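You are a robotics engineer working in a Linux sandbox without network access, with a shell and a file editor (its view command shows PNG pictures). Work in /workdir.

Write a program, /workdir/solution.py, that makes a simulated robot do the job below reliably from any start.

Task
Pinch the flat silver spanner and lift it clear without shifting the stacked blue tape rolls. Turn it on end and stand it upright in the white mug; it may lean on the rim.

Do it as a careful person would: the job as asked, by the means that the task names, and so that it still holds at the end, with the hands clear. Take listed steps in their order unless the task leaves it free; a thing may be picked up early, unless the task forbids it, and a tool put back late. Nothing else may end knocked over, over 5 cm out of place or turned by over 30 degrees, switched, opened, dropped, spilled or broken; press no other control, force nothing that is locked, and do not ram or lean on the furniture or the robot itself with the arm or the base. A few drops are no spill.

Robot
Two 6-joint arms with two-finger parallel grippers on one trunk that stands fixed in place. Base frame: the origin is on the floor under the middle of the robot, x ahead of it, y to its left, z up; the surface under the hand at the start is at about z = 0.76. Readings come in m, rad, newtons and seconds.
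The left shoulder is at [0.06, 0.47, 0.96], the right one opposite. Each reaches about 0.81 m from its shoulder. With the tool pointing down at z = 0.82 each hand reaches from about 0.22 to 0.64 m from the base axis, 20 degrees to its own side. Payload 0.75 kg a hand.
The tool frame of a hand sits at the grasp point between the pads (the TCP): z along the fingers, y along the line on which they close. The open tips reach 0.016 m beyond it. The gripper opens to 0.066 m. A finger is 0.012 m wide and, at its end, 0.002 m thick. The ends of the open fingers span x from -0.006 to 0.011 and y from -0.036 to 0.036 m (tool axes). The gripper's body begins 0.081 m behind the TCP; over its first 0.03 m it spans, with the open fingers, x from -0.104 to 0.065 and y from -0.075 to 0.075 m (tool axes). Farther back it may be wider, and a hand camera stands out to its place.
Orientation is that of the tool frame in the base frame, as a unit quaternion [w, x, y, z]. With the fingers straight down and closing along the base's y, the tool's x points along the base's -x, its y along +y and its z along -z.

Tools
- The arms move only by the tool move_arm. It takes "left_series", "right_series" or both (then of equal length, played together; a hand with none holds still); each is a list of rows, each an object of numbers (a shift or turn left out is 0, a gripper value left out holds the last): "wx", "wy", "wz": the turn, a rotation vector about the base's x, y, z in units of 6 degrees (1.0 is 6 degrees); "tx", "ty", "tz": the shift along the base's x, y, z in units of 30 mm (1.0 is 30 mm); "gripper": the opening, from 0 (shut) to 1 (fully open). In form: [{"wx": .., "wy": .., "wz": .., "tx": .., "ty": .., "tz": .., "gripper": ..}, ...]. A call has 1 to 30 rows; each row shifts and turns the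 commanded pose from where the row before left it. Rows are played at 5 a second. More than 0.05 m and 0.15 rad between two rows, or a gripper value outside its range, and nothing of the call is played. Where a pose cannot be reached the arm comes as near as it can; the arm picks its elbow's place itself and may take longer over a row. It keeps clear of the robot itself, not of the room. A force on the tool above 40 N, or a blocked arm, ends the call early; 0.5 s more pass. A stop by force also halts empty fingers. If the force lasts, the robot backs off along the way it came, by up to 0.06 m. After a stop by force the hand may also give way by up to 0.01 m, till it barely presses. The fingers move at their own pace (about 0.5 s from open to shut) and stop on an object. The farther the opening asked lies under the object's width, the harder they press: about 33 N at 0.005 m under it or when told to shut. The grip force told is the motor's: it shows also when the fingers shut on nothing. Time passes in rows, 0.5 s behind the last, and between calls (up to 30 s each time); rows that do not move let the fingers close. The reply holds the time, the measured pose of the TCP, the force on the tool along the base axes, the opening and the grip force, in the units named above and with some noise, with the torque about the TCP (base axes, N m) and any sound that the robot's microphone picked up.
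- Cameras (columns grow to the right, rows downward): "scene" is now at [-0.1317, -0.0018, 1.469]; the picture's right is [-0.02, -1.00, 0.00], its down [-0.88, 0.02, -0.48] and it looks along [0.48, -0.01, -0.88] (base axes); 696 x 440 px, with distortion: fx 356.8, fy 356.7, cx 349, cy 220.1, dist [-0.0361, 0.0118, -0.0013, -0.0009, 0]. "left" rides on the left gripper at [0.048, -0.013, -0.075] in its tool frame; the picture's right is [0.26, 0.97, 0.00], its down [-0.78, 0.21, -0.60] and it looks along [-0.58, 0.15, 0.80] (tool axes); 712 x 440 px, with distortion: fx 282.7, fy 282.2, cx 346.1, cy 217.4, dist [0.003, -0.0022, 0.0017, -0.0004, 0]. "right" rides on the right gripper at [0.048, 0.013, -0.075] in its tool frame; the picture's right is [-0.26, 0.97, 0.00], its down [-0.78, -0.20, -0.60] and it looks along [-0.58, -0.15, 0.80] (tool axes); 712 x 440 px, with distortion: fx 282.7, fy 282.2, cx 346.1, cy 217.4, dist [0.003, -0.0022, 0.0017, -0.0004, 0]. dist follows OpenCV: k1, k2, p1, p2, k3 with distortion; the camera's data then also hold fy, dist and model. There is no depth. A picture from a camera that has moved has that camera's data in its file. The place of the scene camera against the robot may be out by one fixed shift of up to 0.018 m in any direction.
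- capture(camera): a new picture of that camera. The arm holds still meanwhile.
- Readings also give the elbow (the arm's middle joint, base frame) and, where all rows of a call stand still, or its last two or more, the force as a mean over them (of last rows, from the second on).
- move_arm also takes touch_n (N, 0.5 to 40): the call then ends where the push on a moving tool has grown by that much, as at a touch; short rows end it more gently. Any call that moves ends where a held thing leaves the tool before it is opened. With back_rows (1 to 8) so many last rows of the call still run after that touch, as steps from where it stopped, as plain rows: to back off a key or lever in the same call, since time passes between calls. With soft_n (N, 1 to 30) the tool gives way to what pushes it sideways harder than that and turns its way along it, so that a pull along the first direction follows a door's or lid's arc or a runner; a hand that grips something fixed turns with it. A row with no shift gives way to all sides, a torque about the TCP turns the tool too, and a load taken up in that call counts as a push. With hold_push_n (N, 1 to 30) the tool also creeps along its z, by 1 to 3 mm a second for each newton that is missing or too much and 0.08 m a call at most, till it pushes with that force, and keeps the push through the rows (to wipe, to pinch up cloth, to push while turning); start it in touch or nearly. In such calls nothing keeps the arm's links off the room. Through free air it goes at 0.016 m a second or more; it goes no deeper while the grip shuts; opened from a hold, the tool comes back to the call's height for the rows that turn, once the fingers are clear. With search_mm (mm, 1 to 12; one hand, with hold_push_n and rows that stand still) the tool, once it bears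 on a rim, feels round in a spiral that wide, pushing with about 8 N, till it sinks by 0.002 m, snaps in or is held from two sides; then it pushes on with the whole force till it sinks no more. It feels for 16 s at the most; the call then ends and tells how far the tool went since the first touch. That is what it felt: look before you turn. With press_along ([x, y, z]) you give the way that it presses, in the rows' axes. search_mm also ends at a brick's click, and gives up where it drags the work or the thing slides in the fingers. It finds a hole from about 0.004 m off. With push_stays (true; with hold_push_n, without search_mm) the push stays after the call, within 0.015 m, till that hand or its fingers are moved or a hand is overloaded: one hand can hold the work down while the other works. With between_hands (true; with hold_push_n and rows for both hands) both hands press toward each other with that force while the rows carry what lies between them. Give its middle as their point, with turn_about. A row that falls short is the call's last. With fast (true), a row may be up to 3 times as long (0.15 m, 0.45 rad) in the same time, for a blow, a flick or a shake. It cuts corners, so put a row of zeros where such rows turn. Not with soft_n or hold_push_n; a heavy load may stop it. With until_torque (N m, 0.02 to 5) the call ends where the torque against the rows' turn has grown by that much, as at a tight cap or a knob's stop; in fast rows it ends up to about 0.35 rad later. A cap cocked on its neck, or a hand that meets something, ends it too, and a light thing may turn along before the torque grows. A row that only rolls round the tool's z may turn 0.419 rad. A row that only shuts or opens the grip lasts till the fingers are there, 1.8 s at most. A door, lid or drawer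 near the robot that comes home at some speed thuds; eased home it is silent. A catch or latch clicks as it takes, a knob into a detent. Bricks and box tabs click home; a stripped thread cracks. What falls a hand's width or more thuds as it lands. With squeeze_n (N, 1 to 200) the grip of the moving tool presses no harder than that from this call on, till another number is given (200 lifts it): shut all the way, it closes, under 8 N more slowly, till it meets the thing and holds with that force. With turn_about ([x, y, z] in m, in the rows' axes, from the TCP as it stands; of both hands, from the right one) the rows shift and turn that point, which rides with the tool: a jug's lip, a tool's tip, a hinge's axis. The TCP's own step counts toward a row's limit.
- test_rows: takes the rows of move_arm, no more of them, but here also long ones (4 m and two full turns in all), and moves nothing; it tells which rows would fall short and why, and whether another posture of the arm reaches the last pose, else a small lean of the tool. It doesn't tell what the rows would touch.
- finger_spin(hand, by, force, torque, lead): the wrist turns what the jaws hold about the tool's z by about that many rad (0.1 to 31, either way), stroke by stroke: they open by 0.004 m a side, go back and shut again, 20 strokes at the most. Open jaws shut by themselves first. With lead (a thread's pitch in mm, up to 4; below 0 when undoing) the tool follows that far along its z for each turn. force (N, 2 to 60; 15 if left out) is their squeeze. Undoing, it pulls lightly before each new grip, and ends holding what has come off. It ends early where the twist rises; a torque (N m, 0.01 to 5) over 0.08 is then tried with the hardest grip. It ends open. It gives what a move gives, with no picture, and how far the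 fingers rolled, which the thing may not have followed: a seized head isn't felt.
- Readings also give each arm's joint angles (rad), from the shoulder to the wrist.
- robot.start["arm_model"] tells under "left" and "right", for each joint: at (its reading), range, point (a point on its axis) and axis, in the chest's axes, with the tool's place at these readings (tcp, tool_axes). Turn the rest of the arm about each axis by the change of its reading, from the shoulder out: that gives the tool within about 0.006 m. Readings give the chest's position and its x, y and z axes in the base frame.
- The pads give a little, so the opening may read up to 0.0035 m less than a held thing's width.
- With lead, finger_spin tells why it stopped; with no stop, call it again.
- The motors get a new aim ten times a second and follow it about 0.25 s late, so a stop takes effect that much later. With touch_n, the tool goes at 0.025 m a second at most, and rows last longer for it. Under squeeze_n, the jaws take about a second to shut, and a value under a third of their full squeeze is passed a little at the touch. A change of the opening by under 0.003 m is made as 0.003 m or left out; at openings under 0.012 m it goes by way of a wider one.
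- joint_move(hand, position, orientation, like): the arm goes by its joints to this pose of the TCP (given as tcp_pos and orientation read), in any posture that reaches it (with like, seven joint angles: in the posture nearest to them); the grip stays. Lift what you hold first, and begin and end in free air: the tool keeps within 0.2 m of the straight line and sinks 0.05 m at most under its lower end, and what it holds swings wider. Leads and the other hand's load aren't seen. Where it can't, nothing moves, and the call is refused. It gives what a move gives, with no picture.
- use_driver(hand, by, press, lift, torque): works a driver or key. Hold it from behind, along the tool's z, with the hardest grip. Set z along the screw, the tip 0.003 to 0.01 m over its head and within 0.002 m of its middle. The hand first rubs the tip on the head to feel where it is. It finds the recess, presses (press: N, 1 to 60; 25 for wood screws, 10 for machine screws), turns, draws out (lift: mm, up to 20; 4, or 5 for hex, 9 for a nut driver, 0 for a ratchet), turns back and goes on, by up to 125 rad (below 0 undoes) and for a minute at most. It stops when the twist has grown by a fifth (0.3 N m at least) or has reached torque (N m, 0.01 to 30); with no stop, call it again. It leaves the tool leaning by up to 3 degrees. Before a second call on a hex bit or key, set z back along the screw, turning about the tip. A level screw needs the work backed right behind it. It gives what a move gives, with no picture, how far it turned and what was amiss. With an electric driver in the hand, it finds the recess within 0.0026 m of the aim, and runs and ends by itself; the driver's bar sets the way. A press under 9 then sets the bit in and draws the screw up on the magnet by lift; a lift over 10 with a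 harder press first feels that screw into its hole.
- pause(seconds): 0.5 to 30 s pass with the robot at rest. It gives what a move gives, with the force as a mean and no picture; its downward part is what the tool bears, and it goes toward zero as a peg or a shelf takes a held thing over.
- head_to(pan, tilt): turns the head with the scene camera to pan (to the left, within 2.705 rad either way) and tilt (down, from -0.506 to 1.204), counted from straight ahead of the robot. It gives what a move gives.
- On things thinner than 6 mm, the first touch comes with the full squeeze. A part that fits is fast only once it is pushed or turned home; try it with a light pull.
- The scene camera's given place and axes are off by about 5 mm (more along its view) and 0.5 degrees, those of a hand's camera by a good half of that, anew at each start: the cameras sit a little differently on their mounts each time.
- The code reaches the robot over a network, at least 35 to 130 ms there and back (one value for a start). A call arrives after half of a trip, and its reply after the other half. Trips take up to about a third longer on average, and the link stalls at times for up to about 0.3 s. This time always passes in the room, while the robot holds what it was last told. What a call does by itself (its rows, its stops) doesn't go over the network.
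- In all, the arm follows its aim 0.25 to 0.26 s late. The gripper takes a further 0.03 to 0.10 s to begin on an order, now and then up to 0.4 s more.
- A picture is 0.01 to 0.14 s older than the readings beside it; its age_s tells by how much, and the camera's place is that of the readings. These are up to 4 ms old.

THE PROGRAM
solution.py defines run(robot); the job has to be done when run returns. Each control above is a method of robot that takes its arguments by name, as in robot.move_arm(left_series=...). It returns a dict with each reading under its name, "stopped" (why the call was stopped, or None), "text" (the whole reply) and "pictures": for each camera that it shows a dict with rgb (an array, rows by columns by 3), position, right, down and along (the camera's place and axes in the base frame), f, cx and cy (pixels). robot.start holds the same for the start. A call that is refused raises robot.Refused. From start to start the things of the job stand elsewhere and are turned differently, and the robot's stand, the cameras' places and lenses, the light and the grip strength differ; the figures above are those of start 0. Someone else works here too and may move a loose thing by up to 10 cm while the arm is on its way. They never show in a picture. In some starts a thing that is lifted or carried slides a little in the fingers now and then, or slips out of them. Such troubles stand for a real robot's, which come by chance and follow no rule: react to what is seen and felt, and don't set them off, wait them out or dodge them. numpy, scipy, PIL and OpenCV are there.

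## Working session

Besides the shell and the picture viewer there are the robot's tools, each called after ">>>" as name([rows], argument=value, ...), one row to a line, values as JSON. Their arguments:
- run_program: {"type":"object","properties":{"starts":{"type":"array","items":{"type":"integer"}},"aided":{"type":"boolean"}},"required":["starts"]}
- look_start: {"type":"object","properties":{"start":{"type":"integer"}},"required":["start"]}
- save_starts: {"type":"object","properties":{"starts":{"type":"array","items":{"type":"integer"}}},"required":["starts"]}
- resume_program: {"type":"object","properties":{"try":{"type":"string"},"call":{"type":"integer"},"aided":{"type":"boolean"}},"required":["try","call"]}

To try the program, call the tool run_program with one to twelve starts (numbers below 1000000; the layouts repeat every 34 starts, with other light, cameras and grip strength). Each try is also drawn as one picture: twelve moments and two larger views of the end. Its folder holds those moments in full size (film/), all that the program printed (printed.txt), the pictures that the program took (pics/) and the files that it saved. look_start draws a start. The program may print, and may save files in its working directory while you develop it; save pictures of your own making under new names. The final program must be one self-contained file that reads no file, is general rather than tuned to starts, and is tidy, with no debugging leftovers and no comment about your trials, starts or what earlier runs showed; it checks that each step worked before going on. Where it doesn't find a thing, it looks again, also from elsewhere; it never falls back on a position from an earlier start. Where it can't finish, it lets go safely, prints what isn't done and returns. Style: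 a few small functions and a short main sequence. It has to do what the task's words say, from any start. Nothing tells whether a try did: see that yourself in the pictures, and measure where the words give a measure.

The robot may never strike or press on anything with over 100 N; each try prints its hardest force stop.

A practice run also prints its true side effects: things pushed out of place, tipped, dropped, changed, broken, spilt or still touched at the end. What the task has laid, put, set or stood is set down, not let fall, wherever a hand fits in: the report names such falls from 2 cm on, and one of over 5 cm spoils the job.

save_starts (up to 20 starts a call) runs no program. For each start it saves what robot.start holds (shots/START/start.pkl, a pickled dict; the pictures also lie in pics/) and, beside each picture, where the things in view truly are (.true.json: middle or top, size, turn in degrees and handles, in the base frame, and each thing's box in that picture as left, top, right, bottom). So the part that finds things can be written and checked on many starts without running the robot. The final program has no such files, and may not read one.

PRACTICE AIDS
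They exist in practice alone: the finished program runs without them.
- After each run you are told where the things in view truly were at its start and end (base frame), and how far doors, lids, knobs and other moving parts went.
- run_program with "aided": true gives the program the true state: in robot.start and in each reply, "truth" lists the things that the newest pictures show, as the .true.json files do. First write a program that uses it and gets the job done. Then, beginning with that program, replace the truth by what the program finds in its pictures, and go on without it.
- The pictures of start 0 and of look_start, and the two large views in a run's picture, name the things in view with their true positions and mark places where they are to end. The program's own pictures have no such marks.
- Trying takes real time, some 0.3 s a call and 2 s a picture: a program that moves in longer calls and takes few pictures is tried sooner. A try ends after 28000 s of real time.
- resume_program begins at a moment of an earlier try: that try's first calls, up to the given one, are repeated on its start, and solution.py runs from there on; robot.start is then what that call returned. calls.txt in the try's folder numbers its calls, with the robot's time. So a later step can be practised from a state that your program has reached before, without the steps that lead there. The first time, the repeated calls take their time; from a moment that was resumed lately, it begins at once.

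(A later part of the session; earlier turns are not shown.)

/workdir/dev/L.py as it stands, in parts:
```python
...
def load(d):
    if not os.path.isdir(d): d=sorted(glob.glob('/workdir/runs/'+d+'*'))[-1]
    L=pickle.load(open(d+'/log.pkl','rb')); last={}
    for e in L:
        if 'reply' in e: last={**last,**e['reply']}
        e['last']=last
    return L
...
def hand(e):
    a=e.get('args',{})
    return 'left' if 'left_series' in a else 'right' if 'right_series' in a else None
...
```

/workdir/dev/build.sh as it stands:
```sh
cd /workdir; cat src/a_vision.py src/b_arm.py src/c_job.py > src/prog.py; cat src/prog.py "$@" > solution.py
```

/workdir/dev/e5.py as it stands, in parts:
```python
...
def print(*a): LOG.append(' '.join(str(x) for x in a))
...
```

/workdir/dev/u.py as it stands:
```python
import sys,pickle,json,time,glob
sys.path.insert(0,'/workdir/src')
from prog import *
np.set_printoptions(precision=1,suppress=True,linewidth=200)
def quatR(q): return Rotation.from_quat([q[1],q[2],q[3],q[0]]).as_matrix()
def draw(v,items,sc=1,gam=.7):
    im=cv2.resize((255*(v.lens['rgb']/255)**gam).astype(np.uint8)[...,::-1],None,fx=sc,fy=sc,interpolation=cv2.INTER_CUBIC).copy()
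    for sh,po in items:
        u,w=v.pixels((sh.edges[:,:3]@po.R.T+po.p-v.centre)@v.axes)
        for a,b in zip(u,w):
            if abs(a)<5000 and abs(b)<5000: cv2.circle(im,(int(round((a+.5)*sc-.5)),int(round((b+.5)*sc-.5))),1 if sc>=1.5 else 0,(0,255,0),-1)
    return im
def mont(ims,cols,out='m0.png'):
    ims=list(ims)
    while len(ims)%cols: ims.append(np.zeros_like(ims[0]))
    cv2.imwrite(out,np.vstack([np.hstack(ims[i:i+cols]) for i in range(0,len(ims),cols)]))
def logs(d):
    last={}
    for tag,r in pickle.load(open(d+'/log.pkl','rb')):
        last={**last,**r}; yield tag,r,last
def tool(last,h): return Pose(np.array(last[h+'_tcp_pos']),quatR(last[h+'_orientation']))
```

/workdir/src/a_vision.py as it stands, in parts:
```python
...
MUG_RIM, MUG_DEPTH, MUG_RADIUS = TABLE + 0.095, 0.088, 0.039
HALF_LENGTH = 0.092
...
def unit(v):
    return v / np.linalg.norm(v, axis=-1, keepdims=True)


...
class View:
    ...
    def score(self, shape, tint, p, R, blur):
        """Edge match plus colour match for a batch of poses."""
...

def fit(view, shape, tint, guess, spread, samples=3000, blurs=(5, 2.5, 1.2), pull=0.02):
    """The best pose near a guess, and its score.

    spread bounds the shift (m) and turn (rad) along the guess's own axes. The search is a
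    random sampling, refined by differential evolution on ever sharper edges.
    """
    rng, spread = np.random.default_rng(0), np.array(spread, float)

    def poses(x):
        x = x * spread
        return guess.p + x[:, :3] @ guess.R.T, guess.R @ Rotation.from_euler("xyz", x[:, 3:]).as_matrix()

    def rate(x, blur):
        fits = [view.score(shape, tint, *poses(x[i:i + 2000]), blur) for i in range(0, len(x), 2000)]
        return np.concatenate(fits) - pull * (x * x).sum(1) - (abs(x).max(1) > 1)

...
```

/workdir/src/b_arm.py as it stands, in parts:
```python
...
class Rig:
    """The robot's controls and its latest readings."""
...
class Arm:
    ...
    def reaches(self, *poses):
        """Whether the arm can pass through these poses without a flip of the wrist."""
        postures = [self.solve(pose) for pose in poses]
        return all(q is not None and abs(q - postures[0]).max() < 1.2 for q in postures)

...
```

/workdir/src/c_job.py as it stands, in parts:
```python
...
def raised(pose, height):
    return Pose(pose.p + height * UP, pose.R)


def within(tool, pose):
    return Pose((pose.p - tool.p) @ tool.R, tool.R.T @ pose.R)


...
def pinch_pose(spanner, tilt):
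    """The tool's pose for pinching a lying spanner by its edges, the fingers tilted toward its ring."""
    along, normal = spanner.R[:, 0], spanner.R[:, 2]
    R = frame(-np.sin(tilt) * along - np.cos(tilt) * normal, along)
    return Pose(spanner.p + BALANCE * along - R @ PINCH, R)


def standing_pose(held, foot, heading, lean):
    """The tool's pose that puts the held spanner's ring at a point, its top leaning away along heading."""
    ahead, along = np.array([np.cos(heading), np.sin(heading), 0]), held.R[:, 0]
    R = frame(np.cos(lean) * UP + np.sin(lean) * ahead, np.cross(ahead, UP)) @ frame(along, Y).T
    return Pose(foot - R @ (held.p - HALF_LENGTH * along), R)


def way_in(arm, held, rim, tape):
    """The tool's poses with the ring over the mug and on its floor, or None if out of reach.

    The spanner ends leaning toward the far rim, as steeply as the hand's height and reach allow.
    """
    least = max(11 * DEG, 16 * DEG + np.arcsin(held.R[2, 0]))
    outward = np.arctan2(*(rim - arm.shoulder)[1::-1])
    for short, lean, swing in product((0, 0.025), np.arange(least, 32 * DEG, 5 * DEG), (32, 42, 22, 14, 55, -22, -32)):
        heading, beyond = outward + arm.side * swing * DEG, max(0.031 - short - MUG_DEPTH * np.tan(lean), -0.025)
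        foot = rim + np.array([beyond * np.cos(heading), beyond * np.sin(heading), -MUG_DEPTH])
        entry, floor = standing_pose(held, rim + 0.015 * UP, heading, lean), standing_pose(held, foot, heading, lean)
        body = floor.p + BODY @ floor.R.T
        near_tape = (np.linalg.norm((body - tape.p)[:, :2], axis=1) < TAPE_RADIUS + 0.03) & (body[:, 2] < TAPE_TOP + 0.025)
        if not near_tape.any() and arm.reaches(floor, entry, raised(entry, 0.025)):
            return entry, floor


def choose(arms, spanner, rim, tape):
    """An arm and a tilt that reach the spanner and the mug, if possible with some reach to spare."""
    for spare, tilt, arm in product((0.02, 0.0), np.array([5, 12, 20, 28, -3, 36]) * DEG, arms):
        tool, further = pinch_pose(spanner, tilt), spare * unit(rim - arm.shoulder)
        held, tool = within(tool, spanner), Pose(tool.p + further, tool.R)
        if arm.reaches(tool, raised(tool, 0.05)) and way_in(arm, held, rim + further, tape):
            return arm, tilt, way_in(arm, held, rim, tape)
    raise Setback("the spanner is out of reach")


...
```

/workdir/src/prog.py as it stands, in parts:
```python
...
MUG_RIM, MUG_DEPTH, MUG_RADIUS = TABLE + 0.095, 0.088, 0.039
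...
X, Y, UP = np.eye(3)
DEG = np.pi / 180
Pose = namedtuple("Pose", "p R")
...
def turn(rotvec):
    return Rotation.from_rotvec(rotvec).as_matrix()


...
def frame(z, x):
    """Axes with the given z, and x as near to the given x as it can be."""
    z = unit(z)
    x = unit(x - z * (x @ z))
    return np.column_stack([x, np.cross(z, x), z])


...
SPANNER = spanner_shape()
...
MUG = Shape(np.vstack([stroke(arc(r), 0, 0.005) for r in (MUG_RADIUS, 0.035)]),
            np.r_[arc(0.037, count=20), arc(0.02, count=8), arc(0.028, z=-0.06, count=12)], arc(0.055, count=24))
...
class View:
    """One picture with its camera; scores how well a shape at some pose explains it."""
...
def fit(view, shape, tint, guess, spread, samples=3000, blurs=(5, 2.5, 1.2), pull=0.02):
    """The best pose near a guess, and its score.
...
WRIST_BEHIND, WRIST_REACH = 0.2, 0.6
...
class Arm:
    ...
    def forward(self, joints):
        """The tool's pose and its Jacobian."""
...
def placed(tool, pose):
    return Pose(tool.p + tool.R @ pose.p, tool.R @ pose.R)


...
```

View /workdir/m0.png

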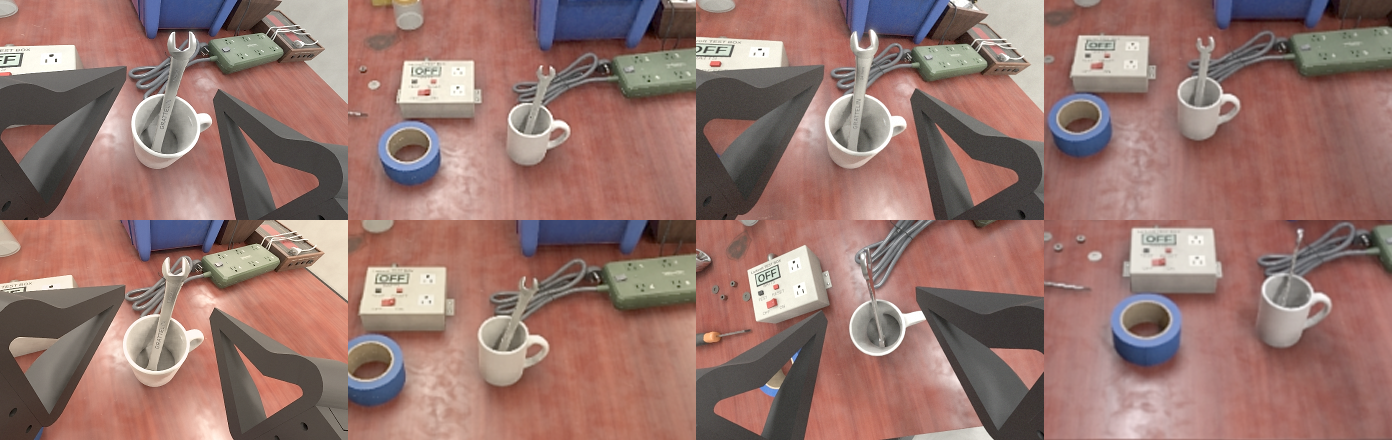

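```bash
cd /workdir/dev && cat > t13.py <<'E'
from L import *
from multiprocessing import Pool
def standing(view,mug):
    mug,mq=fit(view,MUG,'white',mug,[0.04,0.04,0.025,0.1,0.1,0],6000,(8,4,2,1.2))
    g=Pose(mug.p-0.012*UP, frame(X,UP))
    return mq,mug,fit(view,SPANNER,'grey',g,[0.01,0.025,0.025,np.pi/2,0.75,0.75],30000,(4,2,1.2),0)
def one(d):
    L=load(d); out=[]
    m=[e for e in L if e['kind']=='fit' and e['shape']=='MUG' and 'sight_mug' in e['who']][0]
    v=View(m['pic']); v.centre=m['centre']; mug=Pose(*m['pose'])
    t=time.time(); a=standing(v,mug); t=time.time()-t
    c=[e for e in L if e['kind']=='capture' and e['who']!='truth']
    if c[-1]['args']['camera']!='scene': return d[-7:],'',None
    h=c[-2]['args']['camera']; v2=View(c[-2]['reply']['pictures'][h])
    f=[e for e in L if e['kind']=='fit' and e['shape']=='FINGERS'][-1]; T=tool(f['last'],h); v2.centre+=T.p-f['pose'][0]
    b=standing(v2,mug)
    return d[-7:],'%s empty mq%.2f q%.2f | full mq%.2f q%.2f lean %.0f  %.1fs'%(h,a[0],a[2][1],b[0],b[2][1],np.arccos(b[2][0].R[2,0])/DEG,t),(draw(v2,[(SPANNER,b[2][0]),(MUG,b[1])],1)[20:360,220:480])
if __name__=='__main__':
    ds=sorted(glob.glob('/workdir/runs/019*')+glob.glob('/workdir/runs/017*'))
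    R=Pool(4).map(one,ds)
    for r in R: print(r[0],r[1])
    mont([r[2] for r in R if r[2] is not None][-10:],5,'/workdir/m0.png')
E
nproc; OMP_NUM_THREADS=1 python3 t13.py
```

```text
2
start10 right empty mq1.03 q0.47 | full mq0.96 q0.43 lean 6  1.3s
start12 left empty mq1.12 q0.44 | full mq1.05 q0.53 lean 39  1.8s
start13 left empty mq1.05 q0.47 | full mq1.00 q0.59 lean 35  1.3s
start20 right empty mq0.94 q0.45 | full mq0.90 q0.51 lean 17  1.7s
start21 right empty mq1.09 q0.47 | full mq0.96 q0.56 lean 32  1.3s
_start9 left empty mq1.12 q0.51 | full mq0.99 q0.51 lean 18  0.6s
start14 left empty mq1.14 q0.55 | full mq0.96 q0.60 lean 23  1.4s
start15 left empty mq1.11 q0.56 | full mq1.00 q0.56 lean 18  1.8s
start16 left empty mq1.15 q0.53 | full mq0.92 q0.57 lean 19  1.5s
start17 left empty mq1.09 q0.50 | full mq0.91 q0.44 lean 17  1.3s
start18 left empty mq1.14 q0.54 | full mq0.99 q0.50 lean 31  0.6s
start19 left empty mq1.12 q0.50 | full mq0.94 q0.62 lean 25  1.3s
start22 left empty mq1.13 q0.48 | full mq0.93 q0.64 lean 38  1.6s
start23 left empty mq0.96 q0.50 | full mq0.88 q0.61 lean 31  1.0s
start24 left empty mq1.02 q0.40 | full mq0.93 q0.54 lean 25  0.7s
start25 
start29 right empty mq1.11 q0.48 | full mq0.96 q0.53 lean 6  0.9s
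start31 left empty mq1.06 q0.43 | full mq1.03 q0.48 lean 44  0.6s
```

```bash
cd /workdir && cp src/c_job.py dev/c_job_v2.py && python3 - <<'E'
s=open('src/a_vision.py').read()
i=s.index('def fit(view')
s=s[:i]+'''def search(view, shape, tint, poses, count, samples, blurs, pull):
    """The best of a family of poses, and its score; poses maps rows of count numbers in [-1, 1] to poses.

    The search is a random sampling, refined by differential evolution on ever sharper edges.
    """
    def rate(x, blur):
        fits = [view.score(shape, tint, *poses(x[i:i + 2000]), blur) for i in range(0, len(x), 2000)]
        return np.concatenate(fits) - pull * (x * x).sum(1) - (abs(x).max(1) > 1)

    rng = np.random.default_rng(0)
    crowd = rng.uniform(-1, 1, (samples, count))
    for blur in blurs:
        rates = rate(crowd, blur)
        keep = np.argsort(-rates)[:80]
        crowd, rates = crowd[keep], rates[keep]
        for _ in range(24):
            a, b = rng.integers(80, size=(2, 80))
            stride = 10 ** rng.uniform(-1.7, 0, (80, 1))
            trial = crowd + stride * (crowd[a] - crowd[b] + 0.02 * rng.normal(size=crowd.shape))
            trial[::3] += crowd[rates.argmax()] - crowd[::3]
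            trial_rates = rate(trial, blur)
            better = trial_rates > rates
            crowd[better], rates[better] = trial[better], trial_rates[better]
    p, R = poses(crowd[[rates.argmax()]])
    return Pose(p[0], R[0]), view.score(shape, tint, p, R, blurs[-1])[0]


def fit(view, shape, tint, guess, spread, samples=3000, blurs=(5, 2.5, 1.2), pull=0.02):
    """The best pose near a guess; spread bounds the shift (m) and turn (rad) along the guess's own axes."""
    free = np.diag(spread)[np.nonzero(spread)]

    def poses(x):
        x = x @ free
        return guess.p + x[:, :3] @ guess.R.T, guess.R @ Rotation.from_euler("xyz", x[:, 3:]).as_matrix()

    return search(view, shape, tint, poses, len(free), samples, blurs, pull)
'''
open('src/a_vision.py','w').write(s)
E
sh dev/build.sh dev/hook.py; cd dev; python3 - <<'E'
s=open('t13.py').read()
i=s.index("    g=Pose"); j=s.index('def one')
s=s[:i]+'''    def poses(x):
        foot=np.c_[0.028*x[:,:2],np.full(len(x),-MUG_DEPTH)]
        along=unit(np.c_[0.033*np.cos(3.5*x[:,2]),0.033*np.sin(3.5*x[:,2]),np.zeros(len(x))]-foot)
        angles=np.c_[1.8*x[:,3],-np.arcsin(along[:,2]),np.arctan2(along[:,1],along[:,0])]
        return mug.p+(foot+HALF_LENGTH*along)@mug.R.T, mug.R@Rotation.from_euler('xyz',angles).as_matrix()
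    return mq,mug,search(view,SPANNER,None,poses,4,20000,(3,1.5),0)
'''+s[j:]
open('t13.py','w').write(s)
E
OMP_NUM_THREADS=1 python3 t13.py
```

```text
start10 right empty mq1.03 q0.44 | full mq0.96 q0.44 lean 18  0.9s
start12 left empty mq1.12 q0.31 | full mq1.05 q0.45 lean 19  0.8s
start13 left empty mq1.04 q0.34 | full mq1.00 q0.44 lean 33  0.9s
start20 right empty mq0.94 q0.23 | full mq0.90 q0.52 lean 37  0.5s
start21 right empty mq1.09 q0.45 | full mq0.96 q0.52 lean 36  0.9s
_start9 left empty mq1.12 q0.30 | full mq0.99 q0.46 lean 16  0.9s
start14 left empty mq1.14 q0.50 | full mq0.96 q0.50 lean 32  0.9s
start15 left empty mq1.11 q0.36 | full mq1.00 q0.42 lean 17  0.9s
start16 left empty mq1.15 q0.46 | full mq0.92 q0.46 lean 2  0.9s
start17 left empty mq1.10 q0.20 | full mq0.91 q0.40 lean 19  0.9s
start18 left empty mq1.14 q0.39 | full mq0.99 q0.42 lean 20  0.9s
start19 left empty mq1.12 q0.34 | full mq0.94 q0.54 lean 32  0.8s
start22 left empty mq1.13 q0.45 | full mq0.93 q0.47 lean 36  0.9s
start23 left empty mq0.97 q0.26 | full mq0.88 q0.52 lean 34  0.9s
start24 left empty mq1.02 q0.35 | full mq0.93 q0.48 lean 33  0.9s
start25 
start29 right empty mq1.11 q0.29 | full mq0.96 q0.53 lean 19  0.6s
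start31 left empty mq1.06 q0.40 | full mq1.03 q0.45 lean 25  0.4s
```

View /workdir/m0.png

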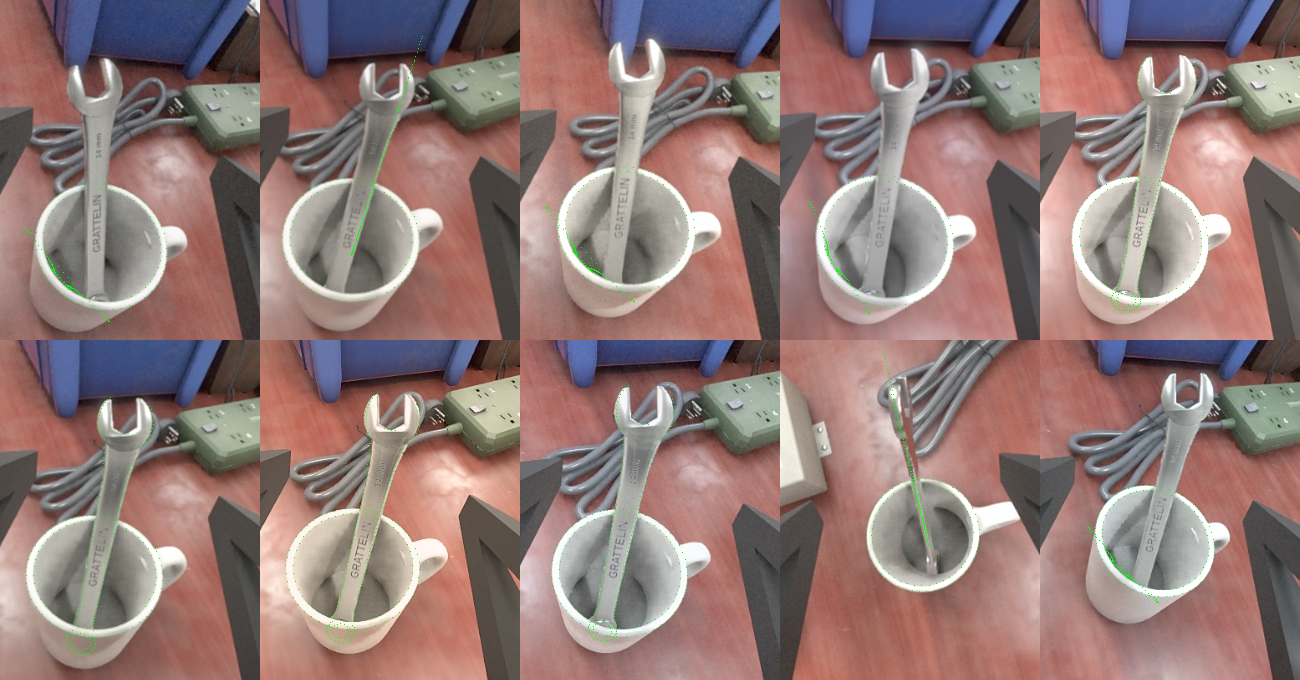

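```bash
cd /workdir/dev; python3 - <<'E'
s=open('t13.py').read()
i=s.index("    def poses"); j=s.index('def one')
s=s[:i]+'''    away=np.arctan2(*(mug.p-view.centre)[1::-1])
    def poses(x):
        foot=np.c_[0.03*x[:,:2],np.full(len(x),-MUG_DEPTH)]
        a=away+1.3*x[:,2]
        along=unit(np.c_[0.033*np.cos(a),0.033*np.sin(a),np.zeros(len(x))]-foot)
        angles=np.c_[1.8*x[:,3],-np.arcsin(along[:,2]),np.arctan2(along[:,1],along[:,0])]
        return mug.p+(foot+HALF_LENGTH*along)@mug.R.T, mug.R@Rotation.from_euler('xyz',angles).as_matrix()
    return mq,mug,search(view,SPANNER,None,poses,4,20000,(3,1.5),0)
'''+s[j:]
open('t13.py','w').write(s)
E
OMP_NUM_THREADS=1 python3 t13.py
```

```text
start10 right empty mq1.03 q0.23 | full mq0.96 q0.44 lean 18  1.3s
start12 left empty mq1.12 q0.32 | full mq1.05 q0.42 lean 35  0.4s
start13 left empty mq1.04 q0.13 | full mq1.00 q0.45 lean 34  1.0s
start20 right empty mq0.94 q0.24 | full mq0.90 q0.52 lean 37  0.6s
start21 right empty mq1.09 q0.22 | full mq0.96 q0.52 lean 36  1.1s
_start9 left empty mq1.12 q0.25 | full mq0.99 q0.40 lean 34  1.1s
start14 left empty mq1.14 q0.28 | full mq0.96 q0.50 lean 32  0.6s
start15 left empty mq1.11 q0.26 | full mq1.00 q0.40 lean 32  0.7s
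start16 left empty mq1.15 q0.26 | full mq0.92 q0.47 lean 3  0.8s
start17 left empty mq1.10 q0.19 | full mq0.91 q0.37 lean 33  0.4s
start18 left empty mq1.14 q0.21 | full mq0.99 q0.41 lean 32  1.1s
start19 left empty mq1.12 q0.36 | full mq0.94 q0.54 lean 32  0.4s
start22 left empty mq1.13 q0.14 | full mq0.93 q0.46 lean 3  1.2s
start23 left empty mq0.97 q0.28 | full mq0.88 q0.52 lean 34  1.0s
start24 left empty mq1.02 q0.24 | full mq0.93 q0.48 lean 33  1.3s
start25 
start29 right empty mq1.11 q0.21 | full mq0.96 q0.53 lean 19  0.4s
start31 left empty mq1.06 q0.36 | full mq1.03 q0.42 lean 32  0.7s
```

```bash
cd /workdir/dev; cat > t14.py <<'E'
from L import *
ims=[]
for d in ['019_start14','019_start17','019_start23','019_start29','017_start10','017_start9']:
    L=load(d)
    c=[e for e in L if e['kind']=='capture' and e['who']!='truth' and e['args']['camera']=='scene']
    a,b=[View(e['reply']['pictures']['scene']) for e in (c[0],c[-1])]
    df=np.abs(np.sqrt(a.rgb+8)-np.sqrt(b.rgb+8)).max(-1); print(d,np.median(df),np.percentile(df,99),np.median(a.rgb),np.median(b.rgb),a.centre-b.centre)
    ims.append(np.clip(df*120,0,255).astype(np.uint8)[100:380,130:570])
mont(ims,3,'/workdir/m0.png')
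E
OMP_NUM_THREADS=1 python3 t14.py
```

```text
019_start14 0.07485056 2.313784 87.28008 86.83192 [0. 0. 0.]
019_start17 0.062267065 1.36935 69.91275 70.40877 [0. 0. 0.]
019_start23 0.100641966 1.9485941 76.72467 78.17737 [0. 0. 0.]
019_start29 0.18586493 2.369463 77.53198 74.71498 [0. 0. 0.]
017_start10 0.09896326 1.6003408 92.13338 91.72368 [0. 0. 0.]
017_start9 0.0962131 2.4395957 80.94302 79.91124 [0. 0. 0.]
```

View /workdir/m0.png

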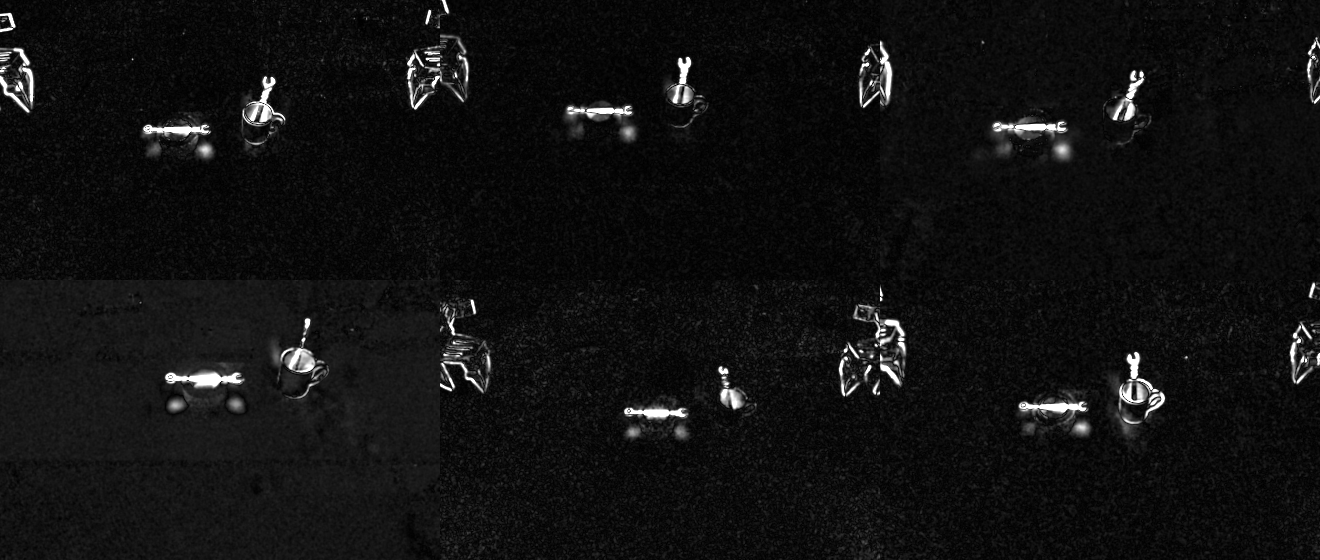

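```bash
cd /workdir/dev; cat t10.py; cat > t15.py <<'E'
from L import *
for d in sorted(glob.glob('/workdir/runs/019*')+glob.glob('/workdir/runs/017*')):
    L=load(d); F=[e for e in L if e['kind']=='fit']
    sm=[e for e in F if e['shape']=='MUG']; st=[e for e in F if e['shape']=='TAPE']; ss=[e for e in F if e['shape']=='SPANNER' and 'check_held' in e['who']]
    h=[hand(e) for e in L if e['kind']=='move_arm' and 'pinch' in e['who']][0]
    w=[within(tool(e['last'],h),Pose(*e['pose'])) for e in ss]
    print(d[-7:],h[0],'mug',(sm[0]['pose'][0]*1000).round(),((sm[1]['pose'][0]-sm[0]['pose'][0])*1000).round(),'tape',((st[-1]['pose'][0]-st[0]['pose'][0])*1000).round(),'held',(w[0].p*1000).round(),round(np.arcsin(w[0].R[2,0])/DEG),(w[-1].p*1000).round(),round(np.arcsin(w[-1].R[2,0])/DEG))
E
OMP_NUM_THREADS=1 python3 t15.py
```

```text
from u import *
class R: start=pickle.load(open('/workdir/shots/0/start.pkl','rb'))
rig=Rig(R)
for c in [(.38,.12),(.43,.12),(.38,.07),(.48,.12),(.48,.02),(.38,.22),(.38,.02),(.43,.07)]:
  for e in ((0,0),(.015,-.015),(.02,.015),(-.015,.015)):
    sp=Pose(np.r_[np.add(c,e),.812],frame(UP,-Y)); rim=np.r_[np.add(c,e)+[.02,-.22],MUG_RIM]; t=time.time()
    try: arm,tilt,way=choose(rig.arms,sp,rim,sp)
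    except Setback: print(c,e,'NONE'); continue
    T=pinch_pose(sp,tilt); held=within(T,sp)
    print(c,e,arm.name,round(tilt/DEG),(arm.solve(T)/DEG).round().astype(int),(arm.solve(way[1])/DEG).round().astype(int),'hd',round(np.arctan2(*way[1].R[1::-1,2])/DEG),'lean',round(np.arccos(placed(way[1],held).R[2,0])/DEG),'hover',arm.solve(raised(T,.1)) is not None,'%.1fs'%(time.time()-t))
start10 r mug [ 390. -210.  855.] [ 8. 22.  7.] tape [ 9. 14.  1.] held [-10.  -0.  -2.] -6 [-11.  -0.  -3.] -6
start12 l mug [ 401. -145.  855.] [4. 2. 8.] tape [ 3. -2.  0.] held [-8.  0. -4.] -6 [-6.  1. -6.] -8
start13 l mug [509. -93. 855.] [ -3. -17.   4.] tape [-9. -6. -1.] held [-14.   1.   1.] -4 [-11.   1.  -1.] -6
start20 r mug [ 498. -192.  855.] [-7. -5.  4.] tape [ 9. -7. 11.] held [-9.  0.  0.] -27 [-9. -1.  0.] -27
start21 r mug [ 461. -147.  855.] [-16.  -3.   6.] tape [-2. -4.  5.] held [-6. -0.  2.] -36 [-5.  1.  0.] -35
_start9 l mug [415. -98. 855.] [-12.  10.   3.] tape [-11.  -3.  -0.] held [-7. -1. -0.] -10 [-10.  -1.  -1.] -12
start14 l mug [ 407. -103.  855.] [-19. -17.   8.] tape [-2. -6. -1.] held [-10.   0.  -3.] -6 [-6. -1. -7.] -7
start15 l mug [ 417. -100.  855.] [-14.   2.  -6.] tape [-12.  -7.  -4.] held [-15.   0.  -4.] -6 [-12.   1.  -7.] -7
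start16 l mug [397. -95. 855.] [8. 4. 8.] tape [ 4. -1.  1.] held [-16.   0.  -2.] -5 [-12.  -1.  -9.] -7
start17 l mug [471. -57. 855.] [-22.  -3.   9.] tape [-20.  -2.   1.] held [-10.   0.  -2.] -6 [-7.  0. -7.] -7
start18 l mug [421. -95. 855.] [-19. -14.   6.] tape [-16.  -7.  -2.] held [-12.   0.  -2.] -5 [-7.  0. -7.] -7
start19 l mug [400. -90. 855.] [ 18. -14.   8.] tape [  3. -10.   0.] held [-12.   0.  -5.] -6 [ -7.  -1. -12.] -7
start22 l mug [402. -87. 855.] [-20. -19.   4.] tape [ -4. -23.  -0.] held [-15.   0.  -2.] -5 [-11.  -1.  -7.] -8
start23 l mug [415. -50. 855.] [-15.  -9.   9.] tape [-15.   1.   1.] held [-10.   0.  -6.] -7 [-9.  0. -9.] -10
start24 l mug [419. -96. 855.] [-3.  2.  8.] tape [-12.  -0.   1.] held [-13.   0.  -4.] -6 [-14.   0.  -8.] -10
start25 l mug [ 443. -103.  855.] [ 5. -1.  8.] tape [11.  3. -3.] held [-10.  -0.  -5.] -7 [-10.  -0.  -5.] -7
start29 r mug [ 501. -184.  855.] [  2. -29.  10.] tape [ -1. -16.  -2.] held [-6. -0.  1.] -36 [-9. -1.  3.] -35
start31 l mug [492. -86. 855.] [22. -4. 11.] tape [14. -7.  2.] held [-10.  -1.  -6.] -6 [ -2.  -1. -17.] -8
```

```bash
cd /workdir/dev; cat > t16.py <<'E'
from u import *
from multiprocessing import Pool
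class R: start=pickle.load(open('/workdir/shots/0/start.pkl','rb'))
rig=Rig(R)
def one(c):
    rng=np.random.default_rng(1); bad=[0,0,0]; n=0; ch={}
    for k in range(10):
        e=np.r_[rng.normal(0,.009,2),0]
        sp=Pose(np.r_[c,.812],frame(UP,-Y)); rim=np.r_[np.add(c,[.02,-.22]),MUG_RIM]
        try: arm,tilt,way=choose(rig.arms,Pose(sp.p+e,sp.R),rim+e,Pose(sp.p+e,sp.R))
        except Setback: bad[0]+=1; continue
        ch[arm.name[0]+str(round(tilt/DEG))]=ch.get(arm.name[0]+str(round(tilt/DEG)),0)+1
        for j in range(6):
            n+=1
            s2=Pose(sp.p+rng.normal(0,.006,3),turn(rng.normal(0,.04,3))@sp.R); T=pinch_pose(s2,tilt); held=within(T,s2)
            if not arm.reaches(T,raised(T,.05)): bad[1]+=1
            held=Pose(held.p+[rng.uniform(-.002,.01),0,rng.uniform(-.018,.003)],turn(Y*rng.uniform(-.03,.12))@held.R)
            if way_in(arm,held,rim+rng.normal(0,.009,3)*[1,1,.4]+[0,0,.006],sp) is None: bad[2]+=1
    return c,bad,n,ch
if __name__=='__main__':
  for r in Pool(2).map(one,[(.38,.12),(.43,.12),(.38,.07),(.48,.12),(.48,.02),(.38,.22),(.38,.17),(.43,.17),(.38,.02),(.43,.07)]): print(r)
E
time OMP_NUM_THREADS=1 python3 t16.py
```

```text
((0.38, 0.12), [0, 0, 0], 60, {'l5': 10})
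((0.43, 0.12), [0, 0, 0], 60, {'l5': 10})
((0.38, 0.07), [0, 0, 4], 60, {'l5': 9, 'r20': 1})
((0.48, 0.12), [0, 0, 6], 60, {'l5': 10})
((0.48, 0.02), [0, 0, 0], 60, {'r36': 4, 'r28': 6})
((0.38, 0.22), [0, 0, 0], 60, {'l5': 10})
((0.38, 0.17), [0, 0, 0], 60, {'l5': 10})
((0.43, 0.17), [0, 0, 0], 60, {'l5': 10})
((0.38, 0.02), [0, 0, 0], 60, {'r5': 9, 'r12': 1})
((0.43, 0.07), [0, 0, 4], 60, {'r36': 3, 'r28': 5, 'l5': 2})
real	0m5.228s
user	0m8.570s
sys	0m0.074s
```

```bash
cd /workdir/dev; cat > t17.py <<'E'
from u import *
import prog
class R: start=pickle.load(open('/workdir/shots/0/start.pkl','rb'))
rig=Rig(R); arm=rig.arms[0]
print('max wrist reach',max(np.linalg.norm((lambda P:P.p-WRIST_BEHIND*P.R[:,2])(arm.forward(np.array([0,0,e,0,1.,0]))[0])-arm.shoulder) for e in np.linspace(arm.limits[0][2],arm.limits[1][2],200)))
for c in [(.48,.12),(.38,.07),(.43,.07)]:
  for dz in (0,-.018):
    sp=Pose(np.r_[c,.812],frame(UP,-Y)); rim=np.r_[np.add(c,[.02,-.22]),MUG_RIM+.006]
    held=within(pinch_pose(sp,5*DEG),sp); held=Pose(held.p+[0,0,dz],held.R)
    out=[]
    for far in (-.02,0,.01,.02,.03,.04):
        r=rim+far*unit(rim-arm.shoulder); w=way_in(arm,held,r,sp)
        out.append(None if w is None else tuple(int(1000*np.linalg.norm(P.p-WRIST_BEHIND*P.R[:,2]-arm.shoulder)) for P in w)+(round(np.arccos(placed(w[1],held).R[2,0])/DEG),round((np.arctan2(*w[1].R[1::-1,2])-np.arctan2(*(r-arm.shoulder)[1::-1]))/DEG)))
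    print(c,dz,out)
E
OMP_NUM_THREADS=1 python3 t17.py
```

```text
max wrist reach 0.6055787229541755
(0.48, 0.12) 0 [(568, 574, 11, 32), (570, 579, 11, 22), (570, 580, 11, 14), (589, 576, 11, 22), (590, 576, 11, 14), None]
(0.48, 0.12) -0.018 [(565, 574, 11, 22), (585, 572, 11, 22), (594, 582, 11, 22), None, None, None]
(0.38, 0.07) 0 [(555, 561, 11, 32), (574, 581, 11, 32), (567, 576, 11, 22), (567, 577, 11, 14), (586, 573, 11, 22), (586, 573, 11, 14)]
(0.38, 0.07) -0.018 [(567, 575, 11, 32), (572, 581, 11, 22), (581, 569, 11, 22), (591, 579, 11, 22), (593, 580, 11, 14), None]
(0.43, 0.07) 0 [(593, 582, 21, 22), (582, 569, 11, 22), (592, 579, 11, 22), None, None, None]
(0.43, 0.07) -0.018 [(592, 581, 11, 32), None, None, None, None, None]
```

```bash
cd /workdir && python3 - <<'E'
s=open('src/c_job.py').read()
old=s[s.index("    for short, lean, swing in product"):s.index("        body = floor.p")]
new='''    for short, lean, swing in product((0, 0.02, 0.04), np.arange(least, 32 * DEG, 5 * DEG), (32, 42, 22, 14, 55, -22, -32)):
        heading, beyond = outward + arm.side * swing * DEG, max(0.031 - short - MUG_DEPTH * np.tan(lean), -0.025)
        ahead = np.array([np.cos(heading), np.sin(heading), 0])
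        entry = standing_pose(held, rim - 0.4 * short * ahead + 0.015 * UP, heading, lean)
        floor = standing_pose(held, rim + beyond * ahead - MUG_DEPTH * UP, heading, lean)
'''
s=s.replace(old,new)
open('src/c_job.py','w').write(s)
E
sh dev/build.sh dev/hook.py; cd dev; OMP_NUM_THREADS=1 python3 t17.py;  OMP_NUM_THREADS=1 python3 t16.py
```

```text
max wrist reach 0.6055787229541755
(0.48, 0.12) 0 [(568, 574, 11, 32), (570, 579, 11, 22), (570, 580, 11, 14), (582, 581, 11, 22), (582, 581, 11, 14), (584, 573, 11, 14)]
(0.48, 0.12) -0.018 [(565, 574, 11, 22), (578, 577, 11, 22), (578, 578, 11, 14), (590, 580, 11, 22), (590, 580, 11, 14), None]
(0.38, 0.07) 0 [(555, 561, 11, 32), (574, 581, 11, 32), (567, 576, 11, 22), (567, 577, 11, 14), (579, 578, 11, 22), (579, 578, 11, 14)]
(0.38, 0.07) -0.018 [(567, 575, 11, 32), (572, 581, 11, 22), (574, 574, 11, 22), (577, 567, 11, 22), (587, 577, 11, 22), (587, 577, 11, 14)]
(0.43, 0.07) 0 [(593, 582, 21, 22), (575, 573, 11, 22), (585, 583, 11, 22), (587, 577, 11, 22), None, None]
(0.43, 0.07) -0.018 [(580, 570, 11, 32), (583, 572, 11, 22), (592, 582, 11, 22), None, None, None]
((0.38, 0.12), [0, 0, 0], 60, {'l5': 10})
((0.43, 0.12), [0, 0, 0], 60, {'l5': 10})
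((0.38, 0.07), [0, 0, 0], 60, {'l5': 10})
((0.48, 0.12), [0, 0, 1], 60, {'l5': 8, 'l-3': 2})
((0.48, 0.02), [0, 0, 0], 60, {'r36': 4, 'r28': 6})
((0.38, 0.22), [0, 0, 0], 60, {'l5': 10})
((0.38, 0.17), [0, 0, 0], 60, {'l5': 10})
((0.43, 0.17), [0, 0, 0], 60, {'l5': 10})
((0.38, 0.02), [0, 0, 5], 60, {'r5': 9, 'l5': 1})
((0.43, 0.07), [0, 0, 6], 60, {'l5': 7, 'r28': 3})
```

```bash
cd /workdir && python3 - <<'E'
s=open('src/c_job.py').read()
s=s.replace("product((0.02, 0.0), np.array([5, 12","product((0.05, 0.03, 0.0), np.array([5, 12")
s=s.replace("Pose(tool.p + further, tool.R)","Pose(tool.p + 0.4 * further, tool.R)")
open('src/c_job.py','w').write(s)
E
sh dev/build.sh dev/hook.py; cd dev; time OMP_NUM_THREADS=1 python3 t16.py
```

```text
((0.38, 0.12), [0, 0, 0], 60, {'l5': 10})
((0.43, 0.12), [0, 0, 0], 60, {'l5': 10})
((0.38, 0.07), [0, 0, 0], 60, {'l5': 6, 'r20': 4})
((0.48, 0.12), [0, 0, 0], 60, {'l5': 10})
((0.48, 0.02), [0, 0, 0], 60, {'r36': 4, 'r28': 6})
((0.38, 0.22), [0, 0, 0], 60, {'l5': 10})
((0.38, 0.17), [0, 0, 0], 60, {'l5': 10})
((0.43, 0.17), [0, 0, 0], 60, {'l5': 10})
((0.38, 0.02), [0, 0, 0], 60, {'r5': 9, 'r12': 1})
((0.43, 0.07), [0, 0, 0], 60, {'r36': 4, 'r28': 6})
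real	0m5.230s
user	0m9.011s
sys	0m0.040s
```

```bash
cd /workdir/dev; cat > t18.py <<'E'
from L import *
for d in sorted(glob.glob('/workdir/runs/0[01]*')):
    try: L=load(d)
    except Exception: continue
    w=[e['reply'][hand(e)+'_grip_width']*1000 for e in L if e['kind']=='move_arm' and hand(e)]
    if w and min(w)<6: print(d[-11:],'minw',sorted(set(np.round([x for x in w if x<6],1))))
for d in sorted(glob.glob('/workdir/runs/019*')+glob.glob('/workdir/runs/017*')):
    L=load(d); M=[e for e in L if e['kind']=='move_arm' and 'stand_in_mug/feel_down' in e['who']]
    if not M: continue
    h=hand(M[0]); c=[e for e in L if e['kind']=='fit' and 'check_held' in e['who']][-1]; m=[e for e in L if e['kind']=='fit' and e['shape']=='MUG'][-1]
    held=within(tool(c['last'],h),Pose(*c['pose']))
    ft=[(lambda P:(P.p-HALF_LENGTH*P.R[:,0])[2]-m['pose'][0][2]+MUG_DEPTH)(placed(tool(e['last'],h),held))*1000 for e in M]
    print(d[-7:],np.round(ft).astype(int),[round(e['reply'][h+'_wrist_force'][2]) for e in M][-4:])
E
OMP_NUM_THREADS=1 python3 t18.py
```

```text
/013_start5 minw [np.float64(0.0)]
/013_start6 minw [np.float64(0.0)]
/014_start5 minw [np.float64(0.0)]
/014_start9 minw [np.float64(0.0)]
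start10 [ 2 -3 -4 -4] [6, 7, 10, 12]
start12 [11] [3]
start13 [-3 -4] [6, 11]
start20 [-2 -4 -5] [5, 6, 6]
start21 [4 1 0 0] [5, 5, 6, 8]
_start9 [ 3 -1 -4 -4] [4, 4, 4, 7]
start14 [9 7 5 2 1 1 0] [7, 7, 10, 10]
start15 [8 5 2 2 2] [7, 8, 7, 9]
start16 [11  8  5  0 -2 -2 -2] [5, 6, 5, 8]
start17 [9 4 3 2 2] [5, 8, 10, 12]
start18 [5 1 1 1] [6, 6, 7, 10]
start19 [4 4 3] [7, 9, 10]
start22 [ 6  3  0 -3 -4 -4] [4, 7, 7, 9]
start23 [ 3  0 -2 -2 -2] [5, 7, 8, 10]
start24 [ 2 -2 -5 -5 -5] [5, 6, 5, 9]
start29 [ 1 -4 -6 -8 -8 -8] [5, 7, 10, 10]
start31 [6 6 6] [8, 9, 9]
```

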